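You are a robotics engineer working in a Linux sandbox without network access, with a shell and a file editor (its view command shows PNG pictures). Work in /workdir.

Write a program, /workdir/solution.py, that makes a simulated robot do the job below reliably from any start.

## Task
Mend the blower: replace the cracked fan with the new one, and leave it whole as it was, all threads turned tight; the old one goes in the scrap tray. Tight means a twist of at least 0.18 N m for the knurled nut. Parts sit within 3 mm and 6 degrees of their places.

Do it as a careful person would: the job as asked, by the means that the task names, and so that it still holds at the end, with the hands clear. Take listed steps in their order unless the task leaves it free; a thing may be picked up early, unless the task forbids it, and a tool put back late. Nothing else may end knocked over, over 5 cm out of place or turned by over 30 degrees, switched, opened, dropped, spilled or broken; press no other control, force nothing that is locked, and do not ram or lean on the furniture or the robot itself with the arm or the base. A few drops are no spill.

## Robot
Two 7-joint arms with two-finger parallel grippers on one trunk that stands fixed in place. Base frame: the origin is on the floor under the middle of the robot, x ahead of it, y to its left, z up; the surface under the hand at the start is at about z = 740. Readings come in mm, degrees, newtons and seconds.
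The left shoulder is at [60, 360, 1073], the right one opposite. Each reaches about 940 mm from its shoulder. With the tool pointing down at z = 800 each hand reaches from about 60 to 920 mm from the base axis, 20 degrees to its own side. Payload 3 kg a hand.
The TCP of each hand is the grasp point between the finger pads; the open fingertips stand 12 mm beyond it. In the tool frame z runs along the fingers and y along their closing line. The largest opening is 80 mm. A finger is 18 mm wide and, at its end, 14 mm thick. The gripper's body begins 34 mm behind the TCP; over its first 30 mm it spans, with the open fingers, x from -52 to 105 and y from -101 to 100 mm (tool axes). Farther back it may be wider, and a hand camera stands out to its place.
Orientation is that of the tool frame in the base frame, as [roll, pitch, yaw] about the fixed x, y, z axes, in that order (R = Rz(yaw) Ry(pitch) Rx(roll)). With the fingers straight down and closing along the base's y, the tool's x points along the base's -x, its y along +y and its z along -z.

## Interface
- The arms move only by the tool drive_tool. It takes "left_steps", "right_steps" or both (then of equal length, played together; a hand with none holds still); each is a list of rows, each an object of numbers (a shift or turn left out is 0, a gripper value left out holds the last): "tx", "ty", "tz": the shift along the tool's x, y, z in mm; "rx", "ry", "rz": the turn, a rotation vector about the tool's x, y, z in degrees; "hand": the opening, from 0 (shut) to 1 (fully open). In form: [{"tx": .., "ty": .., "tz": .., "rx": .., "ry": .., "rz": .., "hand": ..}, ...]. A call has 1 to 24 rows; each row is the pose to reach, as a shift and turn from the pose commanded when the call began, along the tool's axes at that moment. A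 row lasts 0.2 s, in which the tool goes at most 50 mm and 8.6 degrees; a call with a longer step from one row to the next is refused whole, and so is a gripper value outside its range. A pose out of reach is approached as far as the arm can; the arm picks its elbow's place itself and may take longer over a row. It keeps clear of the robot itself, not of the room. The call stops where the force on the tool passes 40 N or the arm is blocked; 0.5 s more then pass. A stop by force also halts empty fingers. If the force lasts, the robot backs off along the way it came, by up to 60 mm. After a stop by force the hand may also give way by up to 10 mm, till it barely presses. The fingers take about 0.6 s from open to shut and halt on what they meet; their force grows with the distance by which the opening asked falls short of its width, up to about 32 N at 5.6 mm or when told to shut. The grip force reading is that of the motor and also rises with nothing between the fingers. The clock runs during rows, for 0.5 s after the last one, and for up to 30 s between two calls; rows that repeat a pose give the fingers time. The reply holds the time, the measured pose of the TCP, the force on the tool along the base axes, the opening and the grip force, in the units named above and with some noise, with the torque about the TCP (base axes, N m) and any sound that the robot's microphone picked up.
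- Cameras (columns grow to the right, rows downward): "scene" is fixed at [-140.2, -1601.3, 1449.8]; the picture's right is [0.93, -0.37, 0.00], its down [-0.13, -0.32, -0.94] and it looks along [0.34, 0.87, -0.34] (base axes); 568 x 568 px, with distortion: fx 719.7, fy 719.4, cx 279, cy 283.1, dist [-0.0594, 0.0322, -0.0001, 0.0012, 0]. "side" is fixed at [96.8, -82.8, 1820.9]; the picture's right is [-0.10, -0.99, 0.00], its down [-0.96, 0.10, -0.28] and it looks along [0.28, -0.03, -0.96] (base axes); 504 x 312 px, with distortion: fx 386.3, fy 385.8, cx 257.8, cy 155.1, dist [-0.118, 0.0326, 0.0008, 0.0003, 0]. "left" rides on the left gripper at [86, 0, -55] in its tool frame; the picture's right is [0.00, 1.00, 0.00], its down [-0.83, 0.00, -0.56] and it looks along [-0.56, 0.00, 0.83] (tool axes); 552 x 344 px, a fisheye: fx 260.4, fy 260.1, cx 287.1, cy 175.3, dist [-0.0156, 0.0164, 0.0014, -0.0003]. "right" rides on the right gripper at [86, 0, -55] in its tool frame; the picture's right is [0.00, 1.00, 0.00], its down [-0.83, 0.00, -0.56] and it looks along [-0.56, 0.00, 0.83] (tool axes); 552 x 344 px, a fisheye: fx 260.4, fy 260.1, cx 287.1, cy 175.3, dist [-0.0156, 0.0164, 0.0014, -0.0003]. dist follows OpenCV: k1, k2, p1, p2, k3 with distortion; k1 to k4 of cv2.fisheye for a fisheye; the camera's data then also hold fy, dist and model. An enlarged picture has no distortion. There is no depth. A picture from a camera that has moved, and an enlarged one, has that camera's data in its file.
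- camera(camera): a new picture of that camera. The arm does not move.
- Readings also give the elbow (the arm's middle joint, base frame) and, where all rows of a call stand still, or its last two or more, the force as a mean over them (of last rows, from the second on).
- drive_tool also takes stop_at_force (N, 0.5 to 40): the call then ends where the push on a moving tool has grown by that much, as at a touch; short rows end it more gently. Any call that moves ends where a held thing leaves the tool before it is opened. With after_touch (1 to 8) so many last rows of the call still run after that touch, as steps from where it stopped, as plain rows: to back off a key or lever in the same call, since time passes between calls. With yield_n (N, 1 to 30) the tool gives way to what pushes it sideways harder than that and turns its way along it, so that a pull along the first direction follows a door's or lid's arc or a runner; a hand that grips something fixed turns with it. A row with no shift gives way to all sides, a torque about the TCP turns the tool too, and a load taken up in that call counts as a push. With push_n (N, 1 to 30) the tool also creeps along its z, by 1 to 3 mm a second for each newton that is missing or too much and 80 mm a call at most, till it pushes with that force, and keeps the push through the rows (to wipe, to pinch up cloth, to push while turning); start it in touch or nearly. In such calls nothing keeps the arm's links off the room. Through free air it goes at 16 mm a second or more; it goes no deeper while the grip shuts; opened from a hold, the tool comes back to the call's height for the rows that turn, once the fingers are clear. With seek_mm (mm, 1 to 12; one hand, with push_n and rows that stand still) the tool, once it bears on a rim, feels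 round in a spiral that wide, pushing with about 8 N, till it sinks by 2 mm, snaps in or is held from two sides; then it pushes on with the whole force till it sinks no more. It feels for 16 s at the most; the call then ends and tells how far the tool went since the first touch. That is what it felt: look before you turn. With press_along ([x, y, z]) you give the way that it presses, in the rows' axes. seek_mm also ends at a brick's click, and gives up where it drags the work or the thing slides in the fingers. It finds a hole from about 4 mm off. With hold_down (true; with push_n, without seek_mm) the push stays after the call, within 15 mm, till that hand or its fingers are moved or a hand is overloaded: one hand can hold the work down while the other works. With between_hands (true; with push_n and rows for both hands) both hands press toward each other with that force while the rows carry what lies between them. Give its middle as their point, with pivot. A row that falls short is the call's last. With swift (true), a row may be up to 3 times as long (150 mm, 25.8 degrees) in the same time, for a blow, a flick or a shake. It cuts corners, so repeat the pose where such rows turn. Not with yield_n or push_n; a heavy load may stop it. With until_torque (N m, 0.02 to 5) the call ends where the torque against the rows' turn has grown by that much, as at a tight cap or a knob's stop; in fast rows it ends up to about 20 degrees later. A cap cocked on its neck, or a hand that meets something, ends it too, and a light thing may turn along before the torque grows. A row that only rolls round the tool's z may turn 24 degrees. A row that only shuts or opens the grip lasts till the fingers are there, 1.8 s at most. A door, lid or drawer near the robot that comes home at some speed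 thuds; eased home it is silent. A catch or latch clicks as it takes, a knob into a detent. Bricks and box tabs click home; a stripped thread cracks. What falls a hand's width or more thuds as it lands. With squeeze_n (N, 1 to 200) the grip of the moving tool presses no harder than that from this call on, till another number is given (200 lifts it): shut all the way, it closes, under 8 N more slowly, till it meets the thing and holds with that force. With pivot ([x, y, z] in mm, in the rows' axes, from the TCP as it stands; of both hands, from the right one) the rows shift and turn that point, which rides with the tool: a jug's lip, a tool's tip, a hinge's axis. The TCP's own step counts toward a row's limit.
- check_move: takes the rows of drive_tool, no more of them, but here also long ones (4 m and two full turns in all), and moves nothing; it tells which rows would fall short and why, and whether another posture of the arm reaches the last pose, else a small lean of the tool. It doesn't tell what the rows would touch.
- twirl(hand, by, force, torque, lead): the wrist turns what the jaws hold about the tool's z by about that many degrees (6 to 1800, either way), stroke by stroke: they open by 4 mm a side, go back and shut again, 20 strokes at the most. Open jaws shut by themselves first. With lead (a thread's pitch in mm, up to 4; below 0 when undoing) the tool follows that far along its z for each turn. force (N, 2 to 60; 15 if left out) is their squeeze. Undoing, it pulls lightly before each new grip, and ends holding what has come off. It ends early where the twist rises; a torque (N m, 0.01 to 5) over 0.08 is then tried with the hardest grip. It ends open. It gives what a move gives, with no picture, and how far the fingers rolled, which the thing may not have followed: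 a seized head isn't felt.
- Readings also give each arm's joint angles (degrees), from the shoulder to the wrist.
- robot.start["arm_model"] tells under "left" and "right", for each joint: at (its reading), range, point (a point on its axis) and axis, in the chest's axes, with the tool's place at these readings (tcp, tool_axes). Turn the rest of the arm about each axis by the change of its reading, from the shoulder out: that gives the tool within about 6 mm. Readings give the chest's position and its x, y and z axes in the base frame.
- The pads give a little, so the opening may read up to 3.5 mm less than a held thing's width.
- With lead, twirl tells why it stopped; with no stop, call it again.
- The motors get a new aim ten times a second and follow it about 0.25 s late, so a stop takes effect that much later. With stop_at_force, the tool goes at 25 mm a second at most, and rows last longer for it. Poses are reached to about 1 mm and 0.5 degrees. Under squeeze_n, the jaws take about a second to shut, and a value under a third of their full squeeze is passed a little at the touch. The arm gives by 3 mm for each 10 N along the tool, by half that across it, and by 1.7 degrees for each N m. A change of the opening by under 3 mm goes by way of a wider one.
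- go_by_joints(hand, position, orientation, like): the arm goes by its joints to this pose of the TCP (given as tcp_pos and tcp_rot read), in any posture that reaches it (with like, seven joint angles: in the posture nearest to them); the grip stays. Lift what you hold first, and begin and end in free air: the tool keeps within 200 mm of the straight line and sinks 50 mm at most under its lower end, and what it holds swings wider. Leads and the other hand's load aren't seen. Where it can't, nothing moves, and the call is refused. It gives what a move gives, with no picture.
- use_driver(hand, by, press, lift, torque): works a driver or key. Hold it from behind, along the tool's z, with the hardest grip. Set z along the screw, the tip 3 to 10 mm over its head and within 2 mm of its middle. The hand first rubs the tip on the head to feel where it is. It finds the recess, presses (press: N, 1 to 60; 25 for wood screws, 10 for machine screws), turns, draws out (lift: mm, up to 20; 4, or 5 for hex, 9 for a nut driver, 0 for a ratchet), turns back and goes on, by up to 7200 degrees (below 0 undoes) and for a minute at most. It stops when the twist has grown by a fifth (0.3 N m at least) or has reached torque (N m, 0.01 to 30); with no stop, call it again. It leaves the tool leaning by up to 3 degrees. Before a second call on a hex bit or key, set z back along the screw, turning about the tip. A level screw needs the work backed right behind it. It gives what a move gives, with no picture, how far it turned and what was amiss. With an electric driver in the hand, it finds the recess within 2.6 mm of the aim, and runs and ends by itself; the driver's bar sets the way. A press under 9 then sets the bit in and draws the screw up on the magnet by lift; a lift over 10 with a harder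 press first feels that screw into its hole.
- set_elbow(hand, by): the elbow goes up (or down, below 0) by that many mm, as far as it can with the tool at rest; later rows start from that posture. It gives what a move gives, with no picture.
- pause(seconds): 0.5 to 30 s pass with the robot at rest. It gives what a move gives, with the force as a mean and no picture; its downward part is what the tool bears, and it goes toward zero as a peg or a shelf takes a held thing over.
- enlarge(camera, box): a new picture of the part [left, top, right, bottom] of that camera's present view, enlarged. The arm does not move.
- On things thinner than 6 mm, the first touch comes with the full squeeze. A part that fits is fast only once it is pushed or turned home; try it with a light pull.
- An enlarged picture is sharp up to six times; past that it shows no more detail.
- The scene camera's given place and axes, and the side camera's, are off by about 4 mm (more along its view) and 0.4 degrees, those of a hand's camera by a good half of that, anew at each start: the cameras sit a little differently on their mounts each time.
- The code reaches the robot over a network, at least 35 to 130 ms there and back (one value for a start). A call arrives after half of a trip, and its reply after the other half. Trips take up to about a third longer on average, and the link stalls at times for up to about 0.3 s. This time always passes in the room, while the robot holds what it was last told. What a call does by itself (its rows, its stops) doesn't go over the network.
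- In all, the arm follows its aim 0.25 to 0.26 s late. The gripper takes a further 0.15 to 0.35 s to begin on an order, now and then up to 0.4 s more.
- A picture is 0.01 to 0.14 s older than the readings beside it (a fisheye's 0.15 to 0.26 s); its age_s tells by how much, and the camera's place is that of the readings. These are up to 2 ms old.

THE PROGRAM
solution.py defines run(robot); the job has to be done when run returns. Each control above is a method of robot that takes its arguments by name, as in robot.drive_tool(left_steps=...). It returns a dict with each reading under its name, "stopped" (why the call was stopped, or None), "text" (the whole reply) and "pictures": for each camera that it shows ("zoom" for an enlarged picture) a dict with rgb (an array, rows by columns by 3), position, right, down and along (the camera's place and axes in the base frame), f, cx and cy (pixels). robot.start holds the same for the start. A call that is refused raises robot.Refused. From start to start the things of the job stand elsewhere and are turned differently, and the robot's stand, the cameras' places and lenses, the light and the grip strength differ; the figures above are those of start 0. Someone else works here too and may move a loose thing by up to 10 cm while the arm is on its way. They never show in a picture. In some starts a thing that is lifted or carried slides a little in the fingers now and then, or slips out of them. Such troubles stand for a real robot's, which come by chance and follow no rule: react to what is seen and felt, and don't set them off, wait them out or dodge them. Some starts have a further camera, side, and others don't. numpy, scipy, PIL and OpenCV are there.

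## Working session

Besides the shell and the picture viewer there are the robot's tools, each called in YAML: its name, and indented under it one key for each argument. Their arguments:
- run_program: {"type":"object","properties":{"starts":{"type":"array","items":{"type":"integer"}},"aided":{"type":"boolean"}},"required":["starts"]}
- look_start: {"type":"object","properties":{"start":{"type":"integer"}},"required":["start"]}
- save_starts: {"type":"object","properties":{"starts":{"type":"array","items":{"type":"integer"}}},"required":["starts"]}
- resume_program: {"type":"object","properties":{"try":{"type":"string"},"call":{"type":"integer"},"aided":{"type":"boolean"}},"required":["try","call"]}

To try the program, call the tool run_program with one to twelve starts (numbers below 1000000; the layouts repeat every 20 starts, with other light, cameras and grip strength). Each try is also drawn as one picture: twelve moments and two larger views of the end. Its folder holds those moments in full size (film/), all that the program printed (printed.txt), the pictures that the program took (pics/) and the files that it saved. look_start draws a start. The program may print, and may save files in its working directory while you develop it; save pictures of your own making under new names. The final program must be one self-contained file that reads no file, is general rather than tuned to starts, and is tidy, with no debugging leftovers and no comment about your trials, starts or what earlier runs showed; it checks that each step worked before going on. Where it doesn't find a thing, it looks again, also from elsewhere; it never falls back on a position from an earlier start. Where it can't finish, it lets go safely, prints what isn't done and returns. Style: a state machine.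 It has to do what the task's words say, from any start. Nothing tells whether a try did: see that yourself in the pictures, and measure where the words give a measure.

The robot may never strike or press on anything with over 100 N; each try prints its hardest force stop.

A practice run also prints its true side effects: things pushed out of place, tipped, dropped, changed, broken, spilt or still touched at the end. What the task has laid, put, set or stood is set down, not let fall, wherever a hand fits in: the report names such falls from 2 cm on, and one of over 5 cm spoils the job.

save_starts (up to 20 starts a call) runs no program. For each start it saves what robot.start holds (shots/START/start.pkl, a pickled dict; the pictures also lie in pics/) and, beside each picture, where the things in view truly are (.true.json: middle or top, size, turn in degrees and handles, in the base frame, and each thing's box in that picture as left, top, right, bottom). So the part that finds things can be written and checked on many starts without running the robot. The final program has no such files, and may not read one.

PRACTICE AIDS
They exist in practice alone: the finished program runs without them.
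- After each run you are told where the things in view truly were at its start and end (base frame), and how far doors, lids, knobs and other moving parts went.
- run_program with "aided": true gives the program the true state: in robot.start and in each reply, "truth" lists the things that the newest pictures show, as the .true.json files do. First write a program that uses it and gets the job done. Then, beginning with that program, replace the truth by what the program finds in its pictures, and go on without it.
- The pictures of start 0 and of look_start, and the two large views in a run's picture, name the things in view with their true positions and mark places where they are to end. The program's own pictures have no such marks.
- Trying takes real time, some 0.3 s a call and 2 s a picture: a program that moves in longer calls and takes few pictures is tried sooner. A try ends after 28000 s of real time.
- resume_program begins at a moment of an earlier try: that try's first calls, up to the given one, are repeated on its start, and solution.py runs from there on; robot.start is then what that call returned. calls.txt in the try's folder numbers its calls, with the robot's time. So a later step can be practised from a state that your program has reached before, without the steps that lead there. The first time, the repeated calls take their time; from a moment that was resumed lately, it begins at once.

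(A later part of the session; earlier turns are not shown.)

run_program:
  starts: [53,54,55,56,57,58,59,60,65,70,71,69]
  aided: true

```text
start 53: the program ran to its end; ended at 469 s after 266 calls; force stops 0; side effects: none; picture: runs/015_start53/film.png
truly, at the start (base frame, mm): fan housing middle [547.0, -16.0, 796.0], turned -77.0 degrees; fan middle [504.0, 293.0, 758.0], turned -116.0 degrees; knurled nut middle [547.0, -16.0, 839.0], turned -77.0 degrees; fan guard middle [547.0, -16.0, 858.0], turned -77.0 degrees; cracked fan middle [543.0, -19.0, 814.0], turned -77.0 degrees; scrap top [490.0, -367.0, 744.0], turned -68.0 degrees; scrap tray middle [490.0, -367.0, 755.0], turned -68.0 degrees; leaflet middle [831.0, -10.0, 873.0], turned -96.0 degrees
truly, at the end (base frame, mm): fan housing middle [544.0, -15.0, 796.0], turned -78.0 degrees; fan middle [543.0, -10.0, 814.0], turned 160.0 degrees; knurled nut middle [544.0, -15.0, 839.0], turned 37.0 degrees; fan guard middle [544.0, -15.0, 858.0], turned -78.0 degrees; cracked fan middle [485.0, -372.0, 762.0], turned -72.0 degrees; scrap top [490.0, -367.0, 744.0], turned -68.0 degrees; scrap tray middle [490.0, -367.0, 755.0], turned -68.0 degrees
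The blower is mended.

start 54: the program ran to its end; ended at 440 s after 248 calls; force stops 0; side effects: none; picture: runs/015_start54/film.png
truly, at the start (base frame, mm): fan housing middle [494.0, 74.0, 796.0], turned -48.0 degrees; fan middle [589.0, 406.0, 758.0], turned -71.0 degrees; knurled nut middle [494.0, 74.0, 839.0], turned -48.0 degrees; fan guard middle [494.0, 74.0, 858.0], turned -48.0 degrees; cracked fan middle [492.0, 69.0, 814.0], turned -48.0 degrees; scrap top [651.0, -246.0, 744.0], turned -88.0 degrees; scrap tray middle [651.0, -246.0, 755.0], turned -88.0 degrees
truly, at the end (base frame, mm): fan housing middle [495.0, 77.0, 796.0], turned -48.0 degrees; fan middle [493.0, 72.0, 814.0], turned -50.0 degrees; knurled nut middle [495.0, 77.0, 839.0], turned -121.0 degrees; fan guard middle [495.0, 77.0, 858.0], turned -49.0 degrees; cracked fan middle [650.0, -251.0, 762.0], turned -47.0 degrees; scrap top [651.0, -246.0, 744.0], turned -88.0 degrees
The blower is mended.

start 55: the program ran to its end; ended at 432 s after 245 calls; force stops 1, the hardest at 40 N; side effects: none; picture: runs/015_start55/film.png
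truly, at the start (base frame, mm): fan housing middle [458.0, -130.0, 796.0], turned -122.0 degrees; fan middle [649.0, 138.0, 758.0], turned -147.0 degrees; knurled nut middle [458.0, -130.0, 839.0], turned -122.0 degrees; fan guard middle [458.0, -130.0, 858.0], turned -122.0 degrees; cracked fan middle [453.0, -130.0, 814.0], turned -122.0 degrees; scrap top [498.0, -477.0, 744.0], turned -105.0 degrees; scrap tray middle [498.0, -477.0, 755.0], turned -105.0 degrees; leaflet middle [793.0, -241.0, 873.0], turned -101.0 degrees
truly, at the end (base frame, mm): fan housing middle [457.0, -132.0, 796.0], turned -119.0 degrees; fan middle [451.0, -132.0, 814.0], turned -118.0 degrees; knurled nut middle [457.0, -132.0, 839.0], turned -83.0 degrees; fan guard middle [457.0, -132.0, 858.0], turned -122.0 degrees; cracked fan middle [493.0, -474.0, 762.0], turned -120.0 degrees; scrap top [498.0, -477.0, 744.0], turned -105.0 degrees; scrap tray middle [498.0, -477.0, 755.0], turned -105.0 degrees
The blower is mended.

start 56: the program ran to its end; ended at 425 s after 239 calls; force stops 0; side effects: none; picture: runs/015_start56/film.png
truly, at the start (base frame, mm): fan housing middle [440.0, 54.0, 796.0], turned -115.0 degrees; fan middle [630.0, 321.0, 758.0], turned -72.0 degrees; knurled nut middle [440.0, 54.0, 839.0], turned -115.0 degrees; fan guard middle [440.0, 54.0, 858.0], turned -115.0 degrees; cracked fan middle [435.0, 54.0, 814.0], turned -115.0 degrees; scrap top [462.0, -263.0, 744.0], turned -115.0 degrees; leaflet middle [760.0, -21.0, 873.0], turned -85.0 degrees; scrap tray middle [462.0, -263.0, 755.0], turned -115.0 degrees
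truly, at the end (base frame, mm): fan housing middle [440.0, 56.0, 796.0], turned -114.0 degrees; fan middle [435.0, 55.0, 814.0], turned -111.0 degrees; knurled nut middle [440.0, 56.0, 839.0], turned -45.0 degrees; fan guard middle [440.0, 56.0, 858.0], turned -119.0 degrees; cracked fan middle [454.0, -265.0, 762.0], turned -112.0 degrees; scrap top [462.0, -263.0, 744.0], turned -115.0 degrees; scrap tray middle [462.0, -263.0, 755.0], turned -115.0 degrees
The blower is mended.

start 57: the program ran to its end; ended at 430 s after 242 calls; force stops 0; side effects: none; picture: runs/015_start57/film.png
truly, at the start (base frame, mm): fan housing middle [462.0, -23.0, 796.0], turned -83.0 degrees; fan middle [677.0, 200.0, 758.0], turned -5.0 degrees; knurled nut middle [462.0, -23.0, 839.0], turned -83.0 degrees; fan guard middle [462.0, -23.0, 858.0], turned -83.0 degrees; cracked fan middle [457.0, -26.0, 814.0], turned -83.0 degrees; scrap top [486.0, -279.0, 744.0], turned -93.0 degrees; leaflet middle [757.0, -237.0, 873.0], turned -98.0 degrees; scrap tray middle [486.0, -279.0, 755.0], turned -93.0 degrees
truly, at the end (base frame, mm): fan housing middle [462.0, -24.0, 796.0], turned -82.0 degrees; fan middle [458.0, -27.0, 814.0], turned -82.0 degrees; knurled nut middle [462.0, -24.0, 839.0], turned 18.0 degrees; fan guard middle [462.0, -24.0, 858.0], turned -83.0 degrees; cracked fan middle [485.0, -284.0, 762.0], turned -81.0 degrees; scrap top [486.0, -279.0, 744.0], turned -93.0 degrees; scrap tray middle [486.0, -279.0, 755.0], turned -93.0 degrees
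The blower is mended.

start 58: the program ran to its end; ended at 484 s after 271 calls; force stops 0; side effects: none; picture: runs/015_start58/film.png
truly, at the start (base frame, mm): fan housing middle [510.0, -59.0, 796.0], turned -86.0 degrees; fan middle [528.0, 232.0, 758.0], turned 37.0 degrees; knurled nut middle [510.0, -59.0, 839.0], turned -86.0 degrees; fan guard middle [510.0, -59.0, 858.0], turned -86.0 degrees; cracked fan middle [506.0, -62.0, 814.0], turned -86.0 degrees; scrap top [433.0, -346.0, 744.0], turned -79.0 degrees; scrap tray middle [433.0, -346.0, 755.0], turned -79.0 degrees; leaflet middle [779.0, -3.0, 873.0], turned -94.0 degrees
truly, at the end (base frame, mm): fan housing middle [509.0, -56.0, 796.0], turned -89.0 degrees; fan middle [514.0, -59.0, 814.0], turned 31.0 degrees; knurled nut middle [509.0, -56.0, 839.0], turned -37.0 degrees; fan guard middle [509.0, -56.0, 858.0], turned -86.0 degrees; cracked fan middle [429.0, -347.0, 762.0], turned -85.0 degrees; scrap top [433.0, -346.0, 744.0], turned -79.0 degrees; scrap tray middle [433.0, -346.0, 755.0], turned -79.0 degrees
The blower is mended.

start 59: the program ran to its end; ended at 457 s after 260 calls; force stops 0; side effects: none; picture: runs/015_start59/film.png
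truly, at the start (base frame, mm): fan housing middle [413.0, 65.0, 796.0], turned -51.0 degrees; fan middle [525.0, 387.0, 758.0], turned 39.0 degrees; knurled nut middle [413.0, 65.0, 839.0], turned -51.0 degrees; fan guard middle [413.0, 65.0, 858.0], turned -51.0 degrees; cracked fan middle [411.0, 60.0, 814.0], turned -51.0 degrees; scrap top [489.0, -292.0, 744.0], turned -97.0 degrees; leaflet middle [738.0, -109.0, 873.0], turned -86.0 degrees; scrap tray middle [489.0, -292.0, 755.0], turned -97.0 degrees
truly, at the end (base frame, mm): fan housing middle [412.0, 65.0, 796.0], turned -52.0 degrees; fan middle [418.0, 65.0, 814.0], turned 65.0 degrees; knurled nut middle [412.0, 65.0, 839.0], turned 17.0 degrees; fan guard middle [412.0, 65.0, 858.0], turned -51.0 degrees; cracked fan middle [489.0, -297.0, 762.0], turned -49.0 degrees; scrap top [489.0, -292.0, 744.0], turned -97.0 degrees; scrap tray middle [489.0, -292.0, 755.0], turned -97.0 degrees
The blower is mended.

start 60: the program ran to its end; ended at 516 s after 295 calls; force stops 0; side effects: none; picture: runs/015_start60/film.png
truly, at the start (base frame, mm): fan housing middle [418.0, -18.0, 796.0], turned -91.0 degrees; fan middle [405.0, 229.0, 758.0], turned -69.0 degrees; knurled nut middle [418.0, -18.0, 839.0], turned -91.0 degrees; fan guard middle [418.0, -18.0, 858.0], turned -91.0 degrees; cracked fan middle [413.0, -20.0, 814.0], turned -91.0 degrees; scrap top [415.0, -377.0, 744.0], turned -110.0 degrees; scrap tray middle [415.0, -377.0, 755.0], turned -110.0 degrees; leaflet middle [725.0, -114.0, 873.0], turned -78.0 degrees
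truly, at the end (base frame, mm): fan housing middle [418.0, -18.0, 796.0], turned -87.0 degrees; fan middle [413.0, -20.0, 814.0], turned -91.0 degrees; knurled nut middle [418.0, -18.0, 839.0], turned -117.0 degrees; fan guard middle [418.0, -18.0, 858.0], turned -91.0 degrees; cracked fan middle [411.0, -379.0, 762.0], turned -86.0 degrees; scrap top [415.0, -377.0, 744.0], turned -110.0 degrees; scrap tray middle [415.0, -377.0, 755.0], turned -110.0 degrees
Could not pick up the new fan: the fingers shut to 0 mm, which is not the new fan.
Could not bring the guard to the housing: the guard has left the fingers.
Could not bring the guard to the housing: the guard has left the fingers.
The blower is mended.

start 65: the program ran to its end; ended at 470 s after 269 calls; force stops 0; side effects: none; picture: runs/015_start65/film.png
truly, at the start (base frame, mm): fan housing middle [443.0, -81.0, 796.0], turned -141.0 degrees; fan middle [606.0, 186.0, 758.0], turned -96.0 degrees; knurled nut middle [443.0, -81.0, 839.0], turned -141.0 degrees; fan guard middle [443.0, -81.0, 858.0], turned -141.0 degrees; cracked fan middle [439.0, -79.0, 814.0], turned -141.0 degrees; scrap top [478.0, -397.0, 744.0], turned -123.0 degrees; scrap tray middle [478.0, -397.0, 755.0], turned -123.0 degrees; leaflet middle [769.0, -158.0, 873.0], turned -91.0 degrees
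truly, at the end (base frame, mm): fan housing middle [443.0, -78.0, 796.0], turned -139.0 degrees; fan middle [438.0, -76.0, 814.0], turned -141.0 degrees; knurled nut middle [443.0, -78.0, 839.0], turned -65.0 degrees; fan guard middle [443.0, -78.0, 858.0], turned -141.0 degrees; cracked fan middle [469.0, -394.0, 762.0], turned -141.0 degrees; scrap top [478.0, -397.0, 744.0], turned -123.0 degrees; scrap tray middle [478.0, -397.0, 755.0], turned -123.0 degrees
Could not pick up the new fan: the fingers met something over the new fan.
The blower is mended.

start 70: the program ran to its end; ended at 429 s after 241 calls; force stops 0; side effects: none; picture: runs/015_start70/film.png
truly, at the start (base frame, mm): fan housing middle [412.0, -124.0, 796.0], turned -87.0 degrees; fan middle [521.0, 149.0, 758.0], turned 88.0 degrees; knurled nut middle [412.0, -124.0, 839.0], turned -87.0 degrees; fan guard middle [412.0, -124.0, 858.0], turned -87.0 degrees; cracked fan middle [408.0, -126.0, 814.0], turned -87.0 degrees; scrap top [410.0, -491.0, 744.0], turned -114.0 degrees; scrap tray middle [410.0, -491.0, 755.0], turned -114.0 degrees; leaflet middle [724.0, -255.0, 873.0], turned -103.0 degrees
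truly, at the end (base frame, mm): fan housing middle [412.0, -125.0, 796.0], turned -87.0 degrees; fan middle [417.0, -127.0, 814.0], turned 32.0 degrees; knurled nut middle [412.0, -125.0, 839.0], turned 35.0 degrees; fan guard middle [412.0, -125.0, 858.0], turned -87.0 degrees; cracked fan middle [404.0, -487.0, 762.0], turned -91.0 degrees; scrap top [410.0, -491.0, 744.0], turned -114.0 degrees; scrap tray middle [410.0, -491.0, 755.0], turned -114.0 degrees; leaflet middle [724.0, -255.0, 873.0], turned -103.0 degrees
The blower is mended.

start 71: the program ran to its end; ended at 431 s after 249 calls; force stops 0; side effects: none; picture: runs/015_start71/film.png
truly, at the start (base frame, mm): fan housing middle [441.0, -37.0, 796.0], turned -93.0 degrees; fan middle [417.0, 242.0, 758.0], turned 14.0 degrees; knurled nut middle [441.0, -37.0, 839.0], turned -93.0 degrees; fan guard middle [441.0, -37.0, 858.0], turned -93.0 degrees; cracked fan middle [436.0, -40.0, 814.0], turned -93.0 degrees; scrap top [408.0, -332.0, 744.0], turned -94.0 degrees; scrap tray middle [408.0, -332.0, 755.0], turned -94.0 degrees; leaflet middle [731.0, -66.0, 873.0], turned -99.0 degrees
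truly, at the end (base frame, mm): fan housing middle [439.0, -36.0, 796.0], turned -93.0 degrees; fan middle [443.0, -39.0, 814.0], turned 29.0 degrees; knurled nut middle [439.0, -36.0, 839.0], turned -7.0 degrees; fan guard middle [439.0, -36.0, 858.0], turned -94.0 degrees; cracked fan middle [402.0, -332.0, 762.0], turned -92.0 degrees; scrap top [408.0, -332.0, 744.0], turned -94.0 degrees; scrap tray middle [408.0, -332.0, 755.0], turned -94.0 degrees
The blower is mended.

start 69: the program ran to its end; ended at 444 s after 261 calls; force stops 0; side effects: none; picture: runs/015_start69/film.png
truly, at the start (base frame, mm): fan housing middle [411.0, -46.0, 796.0], turned -107.0 degrees; fan middle [461.0, 323.0, 758.0], turned -152.0 degrees; knurled nut middle [411.0, -46.0, 839.0], turned -107.0 degrees; fan guard middle [411.0, -46.0, 858.0], turned -107.0 degrees; cracked fan middle [406.0, -47.0, 814.0], turned -107.0 degrees; scrap top [398.0, -344.0, 744.0], turned -66.0 degrees; leaflet middle [715.0, -1.0, 873.0], turned -99.0 degrees; scrap tray middle [398.0, -344.0, 755.0], turned -66.0 degrees
truly, at the end (base frame, mm): fan housing middle [408.0, -46.0, 796.0], turned -103.0 degrees; fan middle [408.0, -40.0, 814.0], turned 146.0 degrees; knurled nut middle [408.0, -46.0, 839.0], turned -28.0 degrees; fan guard middle [408.0, -46.0, 858.0], turned -103.0 degrees; cracked fan middle [394.0, -347.0, 762.0], turned -107.0 degrees; scrap top [398.0, -344.0, 744.0], turned -66.0 degrees; scrap tray middle [398.0, -344.0, 755.0], turned -66.0 degrees
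The blower is mended.
```

```bash
cd /workdir && grep -n -B8 -A4 -E "force.*(passed|40)|blocked" runs/015_start55/log.txt | cut -c1-330 | head -40; grep -n -E "stopped" runs/015_start55/log.txt | cut -c1-60,130-330 | head -40
```

```text
24-   35.7 l drive n5 {'stop_at_force': 6.0} [456.9, -131.7, 871.3] [-179.8, 0.0, 179.7] F [-0.7, 0.5, -1.5] T 0.01 w 60.2 0.0 
25-   36.4 l drive n1  [458.6, -130.6, 871.3] [-179.8, 0.0, 179.7] F [-0.1, -0.1, -0.5] T -0.02 w 60.2 0.1 
26-   38.1 l drive n1  [458.7, -130.2, 869.9] [-179.8, -0.1, 179.7] F [-1.8, 2.9, 0.1] T -0.13 w 41.8 34.2 
27-   40.5 l drive n9 {'stop_at_force': 25.0} [457.4, -131.5, 891.7] [-179.8, -0.1, 179.7] F [1.0, -0.3, -0.8] T 0.01 w 41.8 33.7 heard: pop
28-STATE park_guard 40.5 | fan housing [ 458. -130.  852.] -122.0 0; fan [654. 135. 776.] -147.0 0; knurled nut [ 458. -130.  846.] -122.0 0; fan guard [ 457. -132.  894.] -122.0 0; cracked fan [ 458. -130.  832.] -122.0 0 | mounts [-2.88, 3.09, 1.66, -0.05, 0.08, 0.05] [0.0, 0.0, 0.0, 0.0, 0.0, 0.0]
29-   41.7 l drive n1  [456.7, -131.2, 900.0] [179.8, 0.3, 179.7] F [-1.5, -0.4, -0.5] T 0.0 w 41.8 33.8 
30-   44.7 l drive n12  [411.6, 134.8, 903.7] [179.9, -0.2, -179.9] F [0.3, 0.7, -0.7] T -0.02 w 41.8 34.0 
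31-   46.6 l drive n7  [407.7, 135.3, 787.8] [179.9, -0.2, -179.9] F [-0.1, -0.3, -0.3] T -0.01 w 41.8 33.9 
32:   49.5 l drive n13 {'stop_at_force': 3.0} [408.5, 135.4, 766.8] [-179.9, -0.2, -179.9] F [0.8, 0.8, -0.3] T 0.01 w 41.8 34.2 stopped in row 11 (left hand): the force on the tool changed by as much as was asked; the commanded pose now lies on the row's line, as far along as the tool got
33-   50.6 l drive n1  [408.5, 135.4, 766.8] [-179.9, -0.2, 180.0] F [0.2, 0.0, 0.4] T -0.01 w 59.4 0.0 
34-   51.8 l drive n3  [407.6, 136.4, 796.7] [179.8, 0.2, 180.0] F [0.2, 1.1, 0.3] T 0.0 w 59.4 0.1 
35-   53.0 l drive n3  [384.3, 134.2, 824.4] [-179.8, -0.1, -179.8] F [-0.4, 0.0, 1.1] T 0.02 w 79.5 0.1 
36-  MEASURE v8 guard [408.  134.4 769.1] axis [0. 0.] sup 0.66 intool [-23.8   0.3  55.2] err [ 0.  -0.6  0.1] tilt 0 yaw -121.0
--
69-   106.8 r drive n1  [456.2, -130.5, 849.8] [179.8, 0.2, 40.2] F [0.1, 0.3, 0.7] T 0.0 w 41.3 0.1 
70-   109.9 r drive n13  [456.9, -130.2, 849.4] [179.9, -0.1, 109.4] F [-0.8, 0.7, -0.2] T 0.01 w 41.3 0.1 
71-   111.1 r drive n1  [456.2, -130.2, 848.7] [-180.0, 0.0, 110.0] F [-2.3, -0.6, 0.2] T -0.02 w 29.1 34.6 
72-   114.3 r drive n13  [456.9, -130.5, 850.0] [179.8, -0.1, 40.0] F [-2.0, -0.4, 0.0] T 0.05 w 28.3 33.8 
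73-   115.4 r drive n1  [457.0, -130.5, 850.1] [179.8, -0.1, 40.0] F [0.1, 0.2, 0.2] T 0.03 w 41.3 0.0 
74-   118.7 r drive n13  [457.4, -130.9, 850.5] [-179.7, -0.1, 109.5] F [0.0, -0.1, -0.9] T -0.03 w 41.3 0.1 
75-   119.9 r drive n1  [457.1, -130.7, 850.5] [-179.8, -0.1, 109.6] F [-0.7, -0.5, 0.6] T -0.01 w 28.2 33.9 
76-   123.0 r drive n13  [456.2, -129.6, 851.7] [179.9, 0.0, 40.4] F [-3.9, -3.4, 2.3] T 0.05 w 28.2 34.5 
77:   124.3 r drive n6 {'stop_at_force': 4.0} [456.2, -129.6, 851.7] [179.9, 0.0, 40.2] F [0.5, -0.9, -0.6] T -0.01 w 28.2 34.4 stopped in row 3 (right hand): the force on the tool changed by as much as was asked; the commanded pose now lies on the row's line, as far along as the tool got
78-   125.0 r drive n1  [456.2, -129.6, 851.7] [179.9, 0.0, 40.2] F [-3.1, -0.9, -2.3] T 0.02 w 28.2 33.8 
79-   126.2 r drive n1  [457.0, -129.0, 852.7] [179.9, 0.0, 40.2] F [0.4, 0.3, 0.8] T -0.02 w 41.3 0.0 
80-   129.4 r drive n13  [456.3, -129.8, 852.2] [180.0, -0.1, 109.3] F [-0.8, 1.1, -0.7] T -0.03 w 41.3 0.1 
81-   130.2 r drive n1  [458.4, -130.8, 851.8] [180.0, -0.1, 110.5] F [0.2, -0.4, -0.4] T 0.01 w 41.3 0.0 
82-   130.9 r drive n1  [456.8, -130.3, 851.9] [180.0, -0.1, 110.0] F [-0.1, -0.9, 1.0] T 0.0 w 41.3 0.0 
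83-   131.9 r drive n1  [456.7, -130.4, 850.8] [180.0, -0.1, 110.0] F [-0.1, 0.7, -0.7] T 0.03 w 28.0 34.2 
84-   135.1 r drive n13  [456.7, -130.7, 852.2] [179.9, 0.2, 40.4] F [-2.9, -0.2, -3.0] T -0.02 w 28.0 33.6 
85:   136.1 r drive n6 {'stop_at_force': 4.0} [456.6, -130.7, 852.2] [179.9, 0.1, 40.4] F [-0.8, 0.7, 0.6] T 0.0 w 28.0 33.9 stopped in row 2 (right hand): the force on the tool changed by as much as was asked; the commanded pose now lies on the row's line, as far along as the tool got
86-   136.9 r drive n1  [456.6, -130.7, 852.2] [179.9, 0.1, 40.0] F [-0.6, -1.2, 1.3] T 0.0 w 28.0 33.6 
87-   138.6 r drive n1  [456.6, -130.7, 852.2] [179.9, 0.1, 40.0] F [0.5, 0.2, -0.8] T -0.03 w 41.1 0.1 
88-   141.7 r drive n13  [456.2, -130.1, 851.5] [-179.7, 0.0, 109.5] F [-0.4, -0.3, -0.1] T 0.01 w 41.1 0.1 
89-   142.5 r drive n1  [457.9, -130.2, 852.4] [179.8, -0.2, 110.4] F [-0.8, -0.8, 0.7] T -0.04 w 41.1 0.1 
90-   143.7 r drive n1  [457.5, -130.3, 852.3] [179.9, -0.2, 110.4] F [-1.4, -0.6, 0.1] T -0.02 w 28.4 34.0 
91-   147.8 r drive n13  [458.4, -131.0, 853.2] [-180.0, -0.1, 40.3] F [0.4, -0.4, -1.1] T 0.04 w 28.4 34.6 
92:   149.2 r drive n6 {'stop_at_force': 4.0} [458.7, -130.9, 853.2] [-180.0, -0.1, 40.2] F [0.5, 0.5, 0.9] T 0.05 w 28.4 34.0 stopped in row 4 (right hand): the force on the tool changed by as much as was asked; the commanded pose now lies on the row's line, as far along as the tool got
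93-   150.0 r drive n1  [458.7, -130.9, 853.2] [-180.0, -0.1, 40.2] F [0.6, 0.7, 0.1] T 0.06 w 28.4 34.1 
94-   151.9 r drive n1  [458.7, -131.2, 852.4] [-180.0, -0.1, 40.2] F [0.3, 0.6, -0.1] T -0.01 w 41.2 0.1 
32:   49.5 l drive n13 {'stop_at_force': 3.0} [408.5, 135.4,stopped in row 11 (left hand): the force on the tool changed by as much as was asked; the commanded pose now lies on the row's line, as far along as the tool got
77:   124.3 r drive n6 {'stop_at_force': 4.0} [456.2, -129.6topped in row 3 (right hand): the force on the tool changed by as much as was asked; the commanded pose now lies on the row's line, as far along as the tool got
85:   136.1 r drive n6 {'stop_at_force': 4.0} [456.6, -130.7ped in row 2 (right hand): the force on the tool changed by as much as was asked; the commanded pose now lies on the row's line, as far along as the tool got
92:   149.2 r drive n6 {'stop_at_force': 4.0} [458.7, -130.9opped in row 4 (right hand): the force on the tool changed by as much as was asked; the commanded pose now lies on the row's line, as far along as the tool got
106:   177.4 r drive n13 {'stop_at_force': 3.0} [340.5, -6454.3 stopped in row 10 (right hand): the force on the tool changed by as much as was asked; the commanded pose now lies on the row's line, as far along as the tool got
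126:   206.8 r drive n13 {'stop_at_force': 3.0} [497.2, -476.6 stopped in row 10 (right hand): the force on the tool changed by as much as was asked; the commanded pose now lies on the row's line, as far along as the tool got
154:   246.3 l drive n23 {'stop_at_force': 5.0} [456.4, -1307 stops so far: 1, the hardest at 40 N | stopped in row 23 (left hand): the force on the tool passed its limit at 40 N (the readings are from after the stop); the commanded pose is now the measured one
183:   289.4 r drive n7 {'stop_at_force': 4.0} [456.1, -129.tops so far: 1, the hardest at 40 N | stopped in row 5 (right hand): the force on the tool changed by as much as was asked; the commanded pose now lies on the row's line, as far along as the tool got
185:   295.1 r drive n6 {'stop_at_force': 4.0} [455.1, -129. stops so far: 1, the hardest at 40 N | stopped in row 6 (right hand): the force on the tool changed by as much as was asked; the commanded pose now lies on the row's line, as far along as the tool got
224:   365.4 r drive n13 {'until_torque': 0.12} [458.1, -132 stops so far: 1, the hardest at 40 N | stopped in row 13 (right hand): the torque grew by the amount asked; the commanded pose is now the measured one
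230:   383.8 r twirl n0 {'by': 180.0, 'torque': 0.27, 'lead'0.7, 0.6, 0.6] T 0.04 w 45.4 0.0 stops so far: 1, the hardest at 40 N | fingers rolled: 22.0 | strokes: 2 | stopped: the twist at the wrist rose to the torque asked for
257:   422.2 l drive n10 {'stop_at_force': 10.0} [457.2, -130 heard: snap | stops so far: 1, the hardest at 40 N | stopped in row 10 (left hand): the force on the tool changed by as much as was asked; the commanded pose now lies on the row's line, as far along 
```

```bash
cd /workdir && grep -n -B6 -A9 "met something" runs/015_start65/log.txt | cut -c1-260;  grep -n -B3 -A7 "left the tool" runs/015_start60/log.txt | cut -c1-260
```

```text
143-  MEASURE v19 housing [442.9 -78.3 851.7] axis [0. 0.] sup 0.53 intool [-24.4   1.4  55.7] err [-1.1  0.7 -0.3] tilt 0 yaw -140.0
144-   235.8 l drive n12  [588.4, 183.0, 911.7] [-180.0, -0.1, 180.0] F [0.3, 0.7, -0.6] T 0.01 w 79.7 0.0 
145-   237.3 l drive n4  [588.5, 181.9, 831.0] [180.0, 0.2, -180.0] F [1.0, -0.7, 0.8] T 0.02 w 79.7 0.1 
146-  MEASURE v20 new fan [610.6 189.3 776.1] axis [0. 0.] sup 0.85 intool [-21.9   7.4  54.9] err [-0.4  1.3  0.1] tilt 0 yaw -96.0
147-   239.1 l drive n3  [609.8, 189.6, 793.6] [179.9, 0.0, 179.9] F [-0.4, -0.5, 0.9] T 0.01 w 58.6 0.0 
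148-   240.5 l drive n5 {'stop_at_force': 6.0} [610.5, 189.2, 788.3] [-179.9, 0.0, 179.9] F [0.7, 0.1, 0.8] T -0.01 w 58.9 0.5 stopped in row 4 (left hand): the force on the tool changed by as much as was asked; the commanded pose now lies on the row's line, a
149:>>> Could not pick up the new fan: the fingers met something over the new fan.
150-STATE recover 240.5 | fan housing [444. -79. 852.] -140.0 0; fan [621. 132. 776.] -96.0 0; knurled nut [ 344. -539.  754.] 144.0 0; fan guard [355. 154. 769.] -142.0 0; cracked fan [ 474. -396.  780.] -141.0 0 | mounts [-2.96, 2.84, -0.26, -0.15, 0.24, 0.0
151-   242.5 l drive n7  [585.4, 190.2, 936.0] [180.0, 0.0, 179.9] F [-0.4, 0.3, 0.0] T 0.0 w 80.1 0.2 
152-  FIND v22 new fan [623.1 129.3 776. ] sup 0.95 err [ 2.1 -2.7  0. ] tilt 0 yaw -96.0
153-  MEASURE v23 new fan [619.5 133.6 776.7] axis [-0.3  0.3] sup 0.93 intool [-34.2 -56.6 159.3] err [-1.5  1.6  0.7] tilt 0 yaw -96.0
154-STATE pick_new_fan 242.5 | fan housing [444. -79. 852.] -140.0 0; fan [621. 132. 776.] -96.0 0; knurled nut [ 344. -539.  754.] 144.0 0; fan guard [355. 154. 769.] -142.0 0; cracked fan [ 474. -396.  780.] -141.0 0 | mounts [-2.96, 2.84, -0.26, -0.15, 0.24
155-   246.7 l drive n12  [419.4, -79.9, 908.3] [179.9, 0.0, -179.9] F [0.5, -0.3, -0.2] T 0.02 w 80.1 0.0 
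156-  MEASURE v24 housing [442.7 -78.3 851.9] axis [0. 0.] sup 0.54 intool [-23.4   1.4  56.4] err [-1.3  0.7 -0.1] tilt 0 yaw -140.0
157-   249.1 l drive n7  [418.3, -78.4, 1065.3] [179.9, 0.0, -179.9] F [0.5, -0.1, 0.8] T 0.0 w 80.1 0.0 
158-   252.0 l drive n11  [595.0, 140.3, 1061.8] [-179.6, 0.0, 165.0] F [0.4, -0.6, -0.7] T -0.01 w 80.1 0.0 
269-   446.0 l drive n1  [553.8, 425.8, 768.0] [-179.8, 0.1, -180.0] F [0.3, -0.3, 0.1] T -0.05 w 59.7 0.0 
270-   447.7 l drive n1  [553.7, 426.0, 768.1] [-179.8, 0.1, -179.9] F [0.8, -0.4, -0.3] T 0.0 w 42.1 28.3 
271-STATE bring_guard 447.7 | fan housing [418. -18. 852.] -87.0 0; fan [418. -18. 832.] -91.0 0; knurled nut [418. -18. 846.] -117.0 0; fan guard [553. 426. 769.] -90.0 0; cracked fan [ 415. -376.  780.] -86.0 0 | mounts [-1.01, -0.73, 3.54, -0.12, 0.06, 0.0]
272:   450.3 l drive n8  [552.9, 426.0, 900.1] [179.6, -0.3, 180.0] F [-0.2, -0.9, 0.1] T -0.01 w 0.1 21.8 stopped in row 8 (left hand): the held thing left the tool; the commanded pose is now the measured one
273->>> Could not bring the guard to the housing: the guard has left the fingers.
274-STATE recover 450.3 | fan housing [418. -18. 852.] -87.0 0; fan [418. -18. 832.] -91.0 0; knurled nut [418. -18. 846.] -117.0 0; fan guard [551. 428. 769.] -90.0 0; cracked fan [ 415. -376.  780.] -86.0 0 | mounts [-1.01, -0.73, 3.54, -0.12, 0.06, 0.0] [0.
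275-   451.5 l drive n3  [529.6, 424.7, 937.2] [179.8, 0.0, 179.9] F [0.1, 0.5, 0.5] T 0.01 w 80.0 0.1 
276-  FIND v37 guard [552.9 428.  769. ] sup 0.61 err [1.9 0.  0. ] tilt 0 yaw -90.0
277-  MEASURE v38 guard [551.7 428.3 768.7] axis [ 0.1 -0.1] sup 0.75 intool [-22.1   3.  168.5] err [ 0.7  0.3 -0.3] tilt 0 yaw -90.0
278-STATE pick_guard 451.5 | fan housing [418. -18. 852.] -87.0 0; fan [418. -18. 832.] -91.0 0; knurled nut [418. -18. 846.] -117.0 0; fan guard [551. 428. 769.] -90.0 0; cracked fan [ 415. -376.  780.] -86.0 0 | mounts [-1.01, -0.73, 3.54, -0.12, 0.06, 0.0] 
279-   457.3 l drive n17  [392.4, -16.9, 908.7] [-179.7, -0.2, -179.9] F [0.4, 0.2, 0.1] T -0.01 w 80.0 0.0 
--
286-   466.8 l drive n1  [552.6, 428.2, 767.1] [-179.7, -0.4, -179.8] F [0.7, 0.5, -0.7] T 0.01 w 59.9 0.0 
287-   468.4 l drive n1  [552.7, 428.1, 767.2] [-179.7, -0.4, -179.9] F [-1.0, 0.1, -0.7] T 0.03 w 42.0 28.8 
288-STATE bring_guard 468.4 | fan housing [418. -18. 852.] -87.0 0; fan [418. -18. 832.] -91.0 0; knurled nut [418. -18. 846.] -117.0 0; fan guard [551. 428. 769.] -90.0 0; cracked fan [ 415. -376.  780.] -86.0 0 | mounts [-1.01, -0.73, 3.54, -0.12, 0.06, 0.0]
289:   470.8 l drive n8  [552.4, 428.7, 898.3] [180.0, 0.2, -179.9] F [0.1, -0.3, -0.6] T 0.01 w 0.0 22.2 stopped in row 8 (left hand): the held thing left the tool; the commanded pose is now the measured one
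290->>> Could not bring the guard to the housing: the guard has left the fingers.
291-STATE recover 470.8 | fan housing [418. -18. 852.] -87.0 0; fan [418. -18. 832.] -91.0 0; knurled nut [418. -18. 846.] -117.0 0; fan guard [549. 433. 769.] -91.0 0; cracked fan [ 415. -376.  780.] -86.0 0 | mounts [-1.01, -0.73, 3.54, -0.12, 0.06, 0.0] [0.
292-   472.0 l drive n3  [526.2, 426.0, 938.4] [180.0, 0.4, -179.8] F [-0.2, 0.3, 0.3] T -0.02 w 79.6 0.1 
293-  FIND v41 guard [550.4 432.7 769. ] sup 0.60 err [ 1.4 -0.3  0. ] tilt 0 yaw -91.0
294-  MEASURE v42 guard [549.2 433.8 769.1] axis [ 0.1 -0.1] sup 0.76 intool [-21.8   7.7 169.4] err [0.2 0.8 0.1] tilt 0 yaw -91.0
295-STATE pick_guard 472.0 | fan housing [418. -18. 852.] -87.0 0; fan [418. -18. 832.] -91.0 0; knurled nut [418. -18. 846.] -117.0 0; fan guard [549. 433. 769.] -91.0 0; cracked fan [ 415. -376.  780.] -86.0 0 | mounts [-1.01, -0.73, 3.54, -0.12, 0.06, 0.0] 
296-   478.2 l drive n17  [392.3, -13.4, 906.3] [179.9, -0.3, 179.9] F [0.3, 0.2, 0.5] T -0.02 w 79.6 0.1 
```

```bash
cd /workdir && sed -n 146,166p runs/015_start55/log.txt | cut -c1-330; for r in runs/01[45]_start*; do awk '/^STATE/{s=$2} s=="seat_new_fan" && /stop_at_force|seek/ {print FILENAME, $0}' $r/log.txt | cut -c6-190; done
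```

```text
   236.2 l drive n15  [457.6, -132.1, 906.2] [-179.8, 0.0, -151.9] F [-0.5, -0.1, -0.9] T 0.01 w 40.0 34.0 
  MEASURE v22 new fan [ 458.9 -132.2  905.8] axis [0.1 0.2] sup 0.85 intool [-1.2 -0.7  0.4] err [ 0.9 -0.2 -1.2] tilt 0 yaw -119.0
   237.5 l drive n1  [455.7, -131.0, 894.4] [-179.8, 0.0, -151.9] F [0.0, -0.5, -1.5] T -0.02 w 40.0 33.7 
   238.9 l drive n4 {'stop_at_force': 4.0} [457.2, -129.7, 883.8] [-179.8, 0.0, -151.9] F [0.5, -0.6, -0.1] T 0.0 w 40.0 34.2 
   239.7 l drive n1  [456.3, -131.4, 883.9] [179.6, 0.5, -151.9] F [0.8, -0.1, -1.0] T 0.0 w 40.0 34.0 
   240.4 l drive n1  [455.2, -131.5, 884.8] [-179.8, 0.0, -151.9] F [0.1, -0.2, 0.1] T 0.02 w 40.0 34.0 
   241.2 l drive n1  [456.3, -130.6, 884.6] [-179.8, 0.0, -151.9] F [0.3, 0.4, -1.2] T 0.02 w 40.0 34.1 
STATE seat_new_fan 241.2 | fan housing [ 457. -130.  852.] -120.0 0; fan [ 457. -131.  885.] -119.0 0; knurled nut [ 341. -645.  754.] -179.0 0; fan guard [408. 135. 769.] -121.0 0; cracked fan [ 498. -474.  780.] -120.0 0 | mounts [-2.88, 3.09, 1.66, -0.05, 0.08, 0.05] [-0.35, 0.72, 1.19, -0.25, -0.04, -0.01]
   246.3 l drive n23 {'stop_at_force': 5.0} [456.4, -130.5, 832.1] [-179.9, 0.0, -151.4] F [0.7, -0.5, -0.6] T 0.0 w 40.0 33.7 stops so far: 1, the hardest at 40 N | stopped in row 23 (left hand): the force on the tool passed its limit at 40 N (the readings are from after the stop); the commanded pose is now the measured one
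   247.5 l drive n1  [456.3, -130.5, 832.0] [-179.9, 0.0, -151.4] F [0.7, 0.6, 0.1] T 0.0 w 59.0 0.0 stops so far: 1, the hardest at 40 N
   248.7 l drive n3  [455.9, -130.5, 861.8] [-179.9, 0.0, -151.4] F [-0.7, 0.2, 1.1] T 0.0 w 59.0 0.1 stops so far: 1, the hardest at 40 N
   250.7 l drive n7  [434.0, -132.2, 906.6] [179.9, 0.1, -179.8] F [0.8, -0.1, -0.1] T -0.02 w 80.0 0.1 stops so far: 1, the hardest at 40 N
   251.4 l drive n1  [431.8, -130.6, 907.6] [179.9, 0.1, 179.8] F [-0.3, 0.5, 0.1] T 0.01 w 80.0 0.0 stops so far: 1, the hardest at 40 N
  MEASURE v23 housing [ 456.9 -130.7  851.6] axis [0. 0.] sup 0.54 intool [-25.   -0.2  56.1] err [-0.1 -0.7 -0.4] tilt 0 yaw -120.0
  MEASURE v24 new fan [ 455.7 -130.8  833.1] axis [ 0.2 -0.2] sup 0.80 intool [-23.7  -0.3  74.6] err [-1.3 -0.8  1.1] tilt 0 yaw -118.0
STATE pick_nut 251.4 | fan housing [ 457. -130.  852.] -120.0 0; fan [ 457. -130.  832.] -118.0 0; knurled nut [ 341. -645.  754.] -179.0 0; fan guard [408. 135. 769.] -121.0 0; cracked fan [ 498. -474.  780.] -120.0 0 | mounts [-2.88, 3.09, 1.66, -0.05, 0.08, 0.05] [-0.35, 0.72, 1.19, -0.25, -0.04, -0.01]
   257.4 l drive n23  [430.8, 499.9, 1062.6] [-179.8, -0.3, 179.7] F [-0.5, 0.1, -0.1] T 0.0 w 80.0 0.1 stops so far: 1, the hardest at 40 N
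   261.0 r drive n15  [431.5, -131.8, 907.9] [-179.9, 0.1, 179.9] F [0.3, 1.1, -0.8] T 0.02 w 79.9 0.0 stops so far: 1, the hardest at 40 N
  MEASURE v25 housing [ 456.5 -130.4  851.9] axis [0. 0.] sup 0.52 intool [-24.9   1.5  56. ] err [-0.5 -0.4 -0.1] tilt 0 yaw -120.0
   265.8 r drive n19  [319.1, -643.6, 910.7] [-180.0, -0.1, -179.9] F [-0.5, -0.1, 0.0] T -0.01 w 79.9 0.1 stops so far: 1, the hardest at 40 N
   267.4 r drive n5  [317.4, -646.5, 810.4] [-180.0, -0.2, -179.9] F [1.0, 0.0, 0.1] T 0.02 w 79.9 0.1 stops so far: 1, the hardest at 40 N
014_start41/log.txt    255.4 l drive n23 {'stop_at_force': 5.0} [442.1, 61.4, 876.5] [179.9, -0.2, 90.8] F [1.0, 0.1, 0.7] T 0.02 w 40.9 28.9 stopped in row 6 (left hand): the force on 
014_start41/log.txt    278.3 l drive n2 {'push_n': 10.0, 'seek_mm': 4.0} [442.5, 61.9, 830.3] [-179.9, 0.1, 90.6] F [-0.5, -1.0, 8.2] T -0.01 w 40.2 28.1 
014_start42/log.txt    249.7 l drive n23 {'stop_at_force': 5.0} [431.4, 18.5, 832.2] [-180.0, -0.3, 124.6] F [1.0, 0.2, -0.4] T -0.01 w 40.0 36.0 stopped in row 23 (left hand): the forc
014_start43/log.txt    253.9 l drive n23 {'stop_at_force': 5.0} [632.8, -41.6, 864.6] [-179.9, 1.0, -176.9] F [3.3, 0.1, -0.3] T -0.01 w 40.9 37.9 stopped in row 10 (left hand): the for
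014_start43/log.txt    274.5 l drive n2 {'push_n': 10.0, 'seek_mm': 4.0} [634.0, -41.1, 832.2] [-179.9, 0.7, -177.9] F [-0.9, 1.1, 6.8] T 0.01 w 40.9 37.7 
014_start44/log.txt    276.1 l drive n23 {'stop_at_force': 5.0} [515.7, 112.9, 877.2] [180.0, 0.6, 132.2] F [1.0, 0.4, 0.1] T 0.01 w 41.1 34.0 stopped in row 6 (left hand): the force on
014_start44/log.txt    280.8 l drive n2 {'push_n': 10.0, 'seek_mm': 4.0} [516.5, 113.5, 832.0] [-178.7, 0.3, 132.2] F [0.5, 0.3, -0.2] T -0.02 w 41.1 33.6 stopped in row 2 (left hand): 
014_start46/log.txt    249.7 l drive n23 {'stop_at_force': 5.0} [440.3, -131.2, 832.1] [179.8, 0.7, 98.7] F [2.3, -4.5, 0.4] T 0.0 w 40.8 37.7 stopped in row 23 (left hand): the force o
014_start47/log.txt    242.9 l drive n23 {'stop_at_force': 5.0} [516.0, -190.3, 866.7] [-179.7, 0.9, -176.4] F [0.0, 0.3, -1.0] T -0.02 w 41.1 35.8 stopped in row 10 (left hand): the fo
014_start47/log.txt    262.4 l drive n2 {'push_n': 10.0, 'seek_mm': 4.0} [517.6, -189.9, 832.1] [180.0, 0.7, -177.4] F [-2.4, -1.5, 6.8] T 0.0 w 41.1 36.3 
014_start48/log.txt    247.3 l drive n23 {'stop_at_force': 5.0} [542.7, 31.3, 866.6] [179.8, -0.1, 92.9] F [1.1, 0.7, 0.0] T 0.03 w 41.6 31.2 stopped in row 9 (left hand): the force on 
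014_start48/log.txt    251.0 l drive n2 {'push_n': 10.0, 'seek_mm': 4.0} [543.0, 31.6, 831.7] [-180.0, 0.2, 92.9] F [-0.2, -0.5, -0.3] T 0.02 w 41.6 30.8 stopped in row 2 (left hand): i
014_start49/log.txt    302.2 l drive n23 {'stop_at_force': 5.0} [410.0, -47.4, 831.9] [179.6, 0.1, 108.3] F [0.6, 0.4, 0.5] T 0.01 w 40.9 37.0 stopped in row 23 (left hand): the force o
014_start51/log.txt    252.7 l drive n23 {'stop_at_force': 5.0} [440.2, -38.7, 842.8] [179.8, 0.1, -164.1] F [-0.5, -0.6, 0.0] T 0.02 w 41.3 37.9 stopped in row 19 (left hand): the forc
014_start51/log.txt    270.6 l drive n2 {'push_n': 10.0, 'seek_mm': 4.0} [439.6, -39.2, 830.0] [-179.9, 0.2, -164.6] F [-6.7, -1.3, 8.0] T -0.05 w 40.9 36.8 
014_start52/log.txt    242.2 l drive n23 {'stop_at_force': 5.0} [448.3, -40.1, 876.9] [-179.8, -0.6, -157.5] F [-0.2, 0.4, -0.3] T 0.02 w 39.5 41.9 stopped in row 5 (left hand): the for
014_start52/log.txt    246.7 l drive n2 {'push_n': 10.0, 'seek_mm': 4.0} [447.8, -40.1, 832.4] [-179.8, -0.2, -157.4] F [-0.6, 0.2, -0.1] T -0.02 w 39.5 42.1 stopped in row 2 (left hand
015_start53/log.txt    250.1 l drive n23 {'stop_at_force': 5.0} [544.4, -15.7, 854.3] [179.4, 0.6, 98.4] F [2.4, -3.6, -1.4] T -0.05 w 40.6 32.7 stopped in row 15 (left hand): the force
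015_start53/log.txt    269.7 l drive n2 {'push_n': 10.0, 'seek_mm': 4.0} [544.6, -14.8, 832.0] [179.6, 0.1, 98.2] F [0.4, 5.2, 7.7] T 0.01 w 40.6 32.9 
015_start54/log.txt    252.1 l drive n23 {'stop_at_force': 5.0} [492.5, 75.4, 831.7] [-179.9, 0.1, -158.4] F [-0.4, 0.5, -0.6] T 0.01 w 39.8 38.9 stopped in row 23 (left hand): the forc
015_start55/log.txt    246.3 l drive n23 {'stop_at_force': 5.0} [456.4, -130.5, 832.1] [-179.9, 0.0, -151.4] F [0.7, -0.5, -0.6] T 0.0 w 40.0 33.7 stops so far: 1, the hardest at 40 N |
015_start56/log.txt    243.6 l drive n23 {'stop_at_force': 5.0} [439.8, 56.7, 832.0] [-179.9, 0.5, 141.1] F [0.7, 0.1, 0.0] T -0.02 w 39.7 33.0 stopped in row 23 (left hand): the force 
015_start57/log.txt    245.8 l drive n23 {'stop_at_force': 5.0} [461.5, -22.5, 831.7] [179.7, 0.4, 103.6] F [1.6, -2.5, -0.2] T 0.01 w 40.2 34.3 stopped in row 23 (left hand): the force
015_start58/log.txt    259.8 l drive n23 {'stop_at_force': 5.0} [506.4, -57.2, 866.5] [-179.8, -0.1, 179.3] F [3.9, 2.0, -1.7] T 0.0 w 39.9 37.1 stopped in row 10 (left hand): the force
015_start58/log.txt    280.8 l drive n2 {'push_n': 10.0, 'seek_mm': 4.0} [507.1, -56.6, 832.1] [-179.6, 0.0, 178.4] F [-0.7, 0.8, 6.9] T 0.02 w 39.9 36.7 
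015_start59/log.txt    242.6 l drive n23 {'stop_at_force': 5.0} [409.7, 65.5, 867.8] [-179.5, 0.6, -150.6] F [2.8, -2.3, -0.9] T -0.01 w 39.8 36.5 stopped in row 10 (left hand): the for
015_start59/log.txt    265.5 l drive n2 {'push_n': 10.0, 'seek_mm': 4.0} [410.9, 65.7, 832.3] [179.9, 0.8, -149.4] F [-2.5, 4.8, 7.8] T 0.01 w 39.8 36.1 
015_start60/log.txt    267.1 l drive n23 {'stop_at_force': 5.0} [416.3, -15.9, 858.9] [-180.0, -0.2, 158.3] F [0.6, -0.6, -1.4] T 0.0 w 40.0 28.1 stopped in row 14 (left hand): the forc
015_start60/log.txt    287.5 l drive n2 {'push_n': 10.0, 'seek_mm': 4.0} [415.9, -15.5, 834.3] [-180.0, 0.0, 158.1] F [-4.2, 0.2, 6.2] T -0.02 w 39.8 27.6 
015_start65/log.txt    280.6 l drive n23 {'stop_at_force': 5.0} [442.5, -78.6, 833.0] [179.9, 0.2, 118.5] F [-0.8, -0.3, -0.1] T 0.0 w 40.8 34.9 stopped in row 23 (left hand): the force
015_start69/log.txt    247.3 l drive n23 {'stop_at_force': 5.0} [408.2, -44.9, 877.8] [179.7, 0.1, 107.4] F [2.0, -1.4, -0.4] T -0.02 w 39.8 30.4 stopped in row 6 (left hand): the force
015_start69/log.txt    251.8 l drive n2 {'push_n': 10.0, 'seek_mm': 4.0} [408.6, -45.1, 832.3] [-179.3, -0.8, 107.3] F [0.7, 0.0, 0.4] T 0.01 w 39.8 31.0 stopped in row 2 (left hand): i
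015_start70/log.txt    244.5 l drive n23 {'stop_at_force': 5.0} [412.8, -123.7, 832.6] [179.9, 0.2, 124.1] F [-0.9, -0.1, -0.1] T 0.0 w 41.5 41.8 stopped in row 23 (left hand): the forc
015_start71/log.txt    246.6 l drive n23 {'stop_at_force': 5.0} [438.0, -36.6, 832.1] [-179.7, 0.2, -164.2] F [0.0, 0.0, -0.4] T 0.03 w 41.5 32.7 stopped in row 23 (left hand): the forc
```

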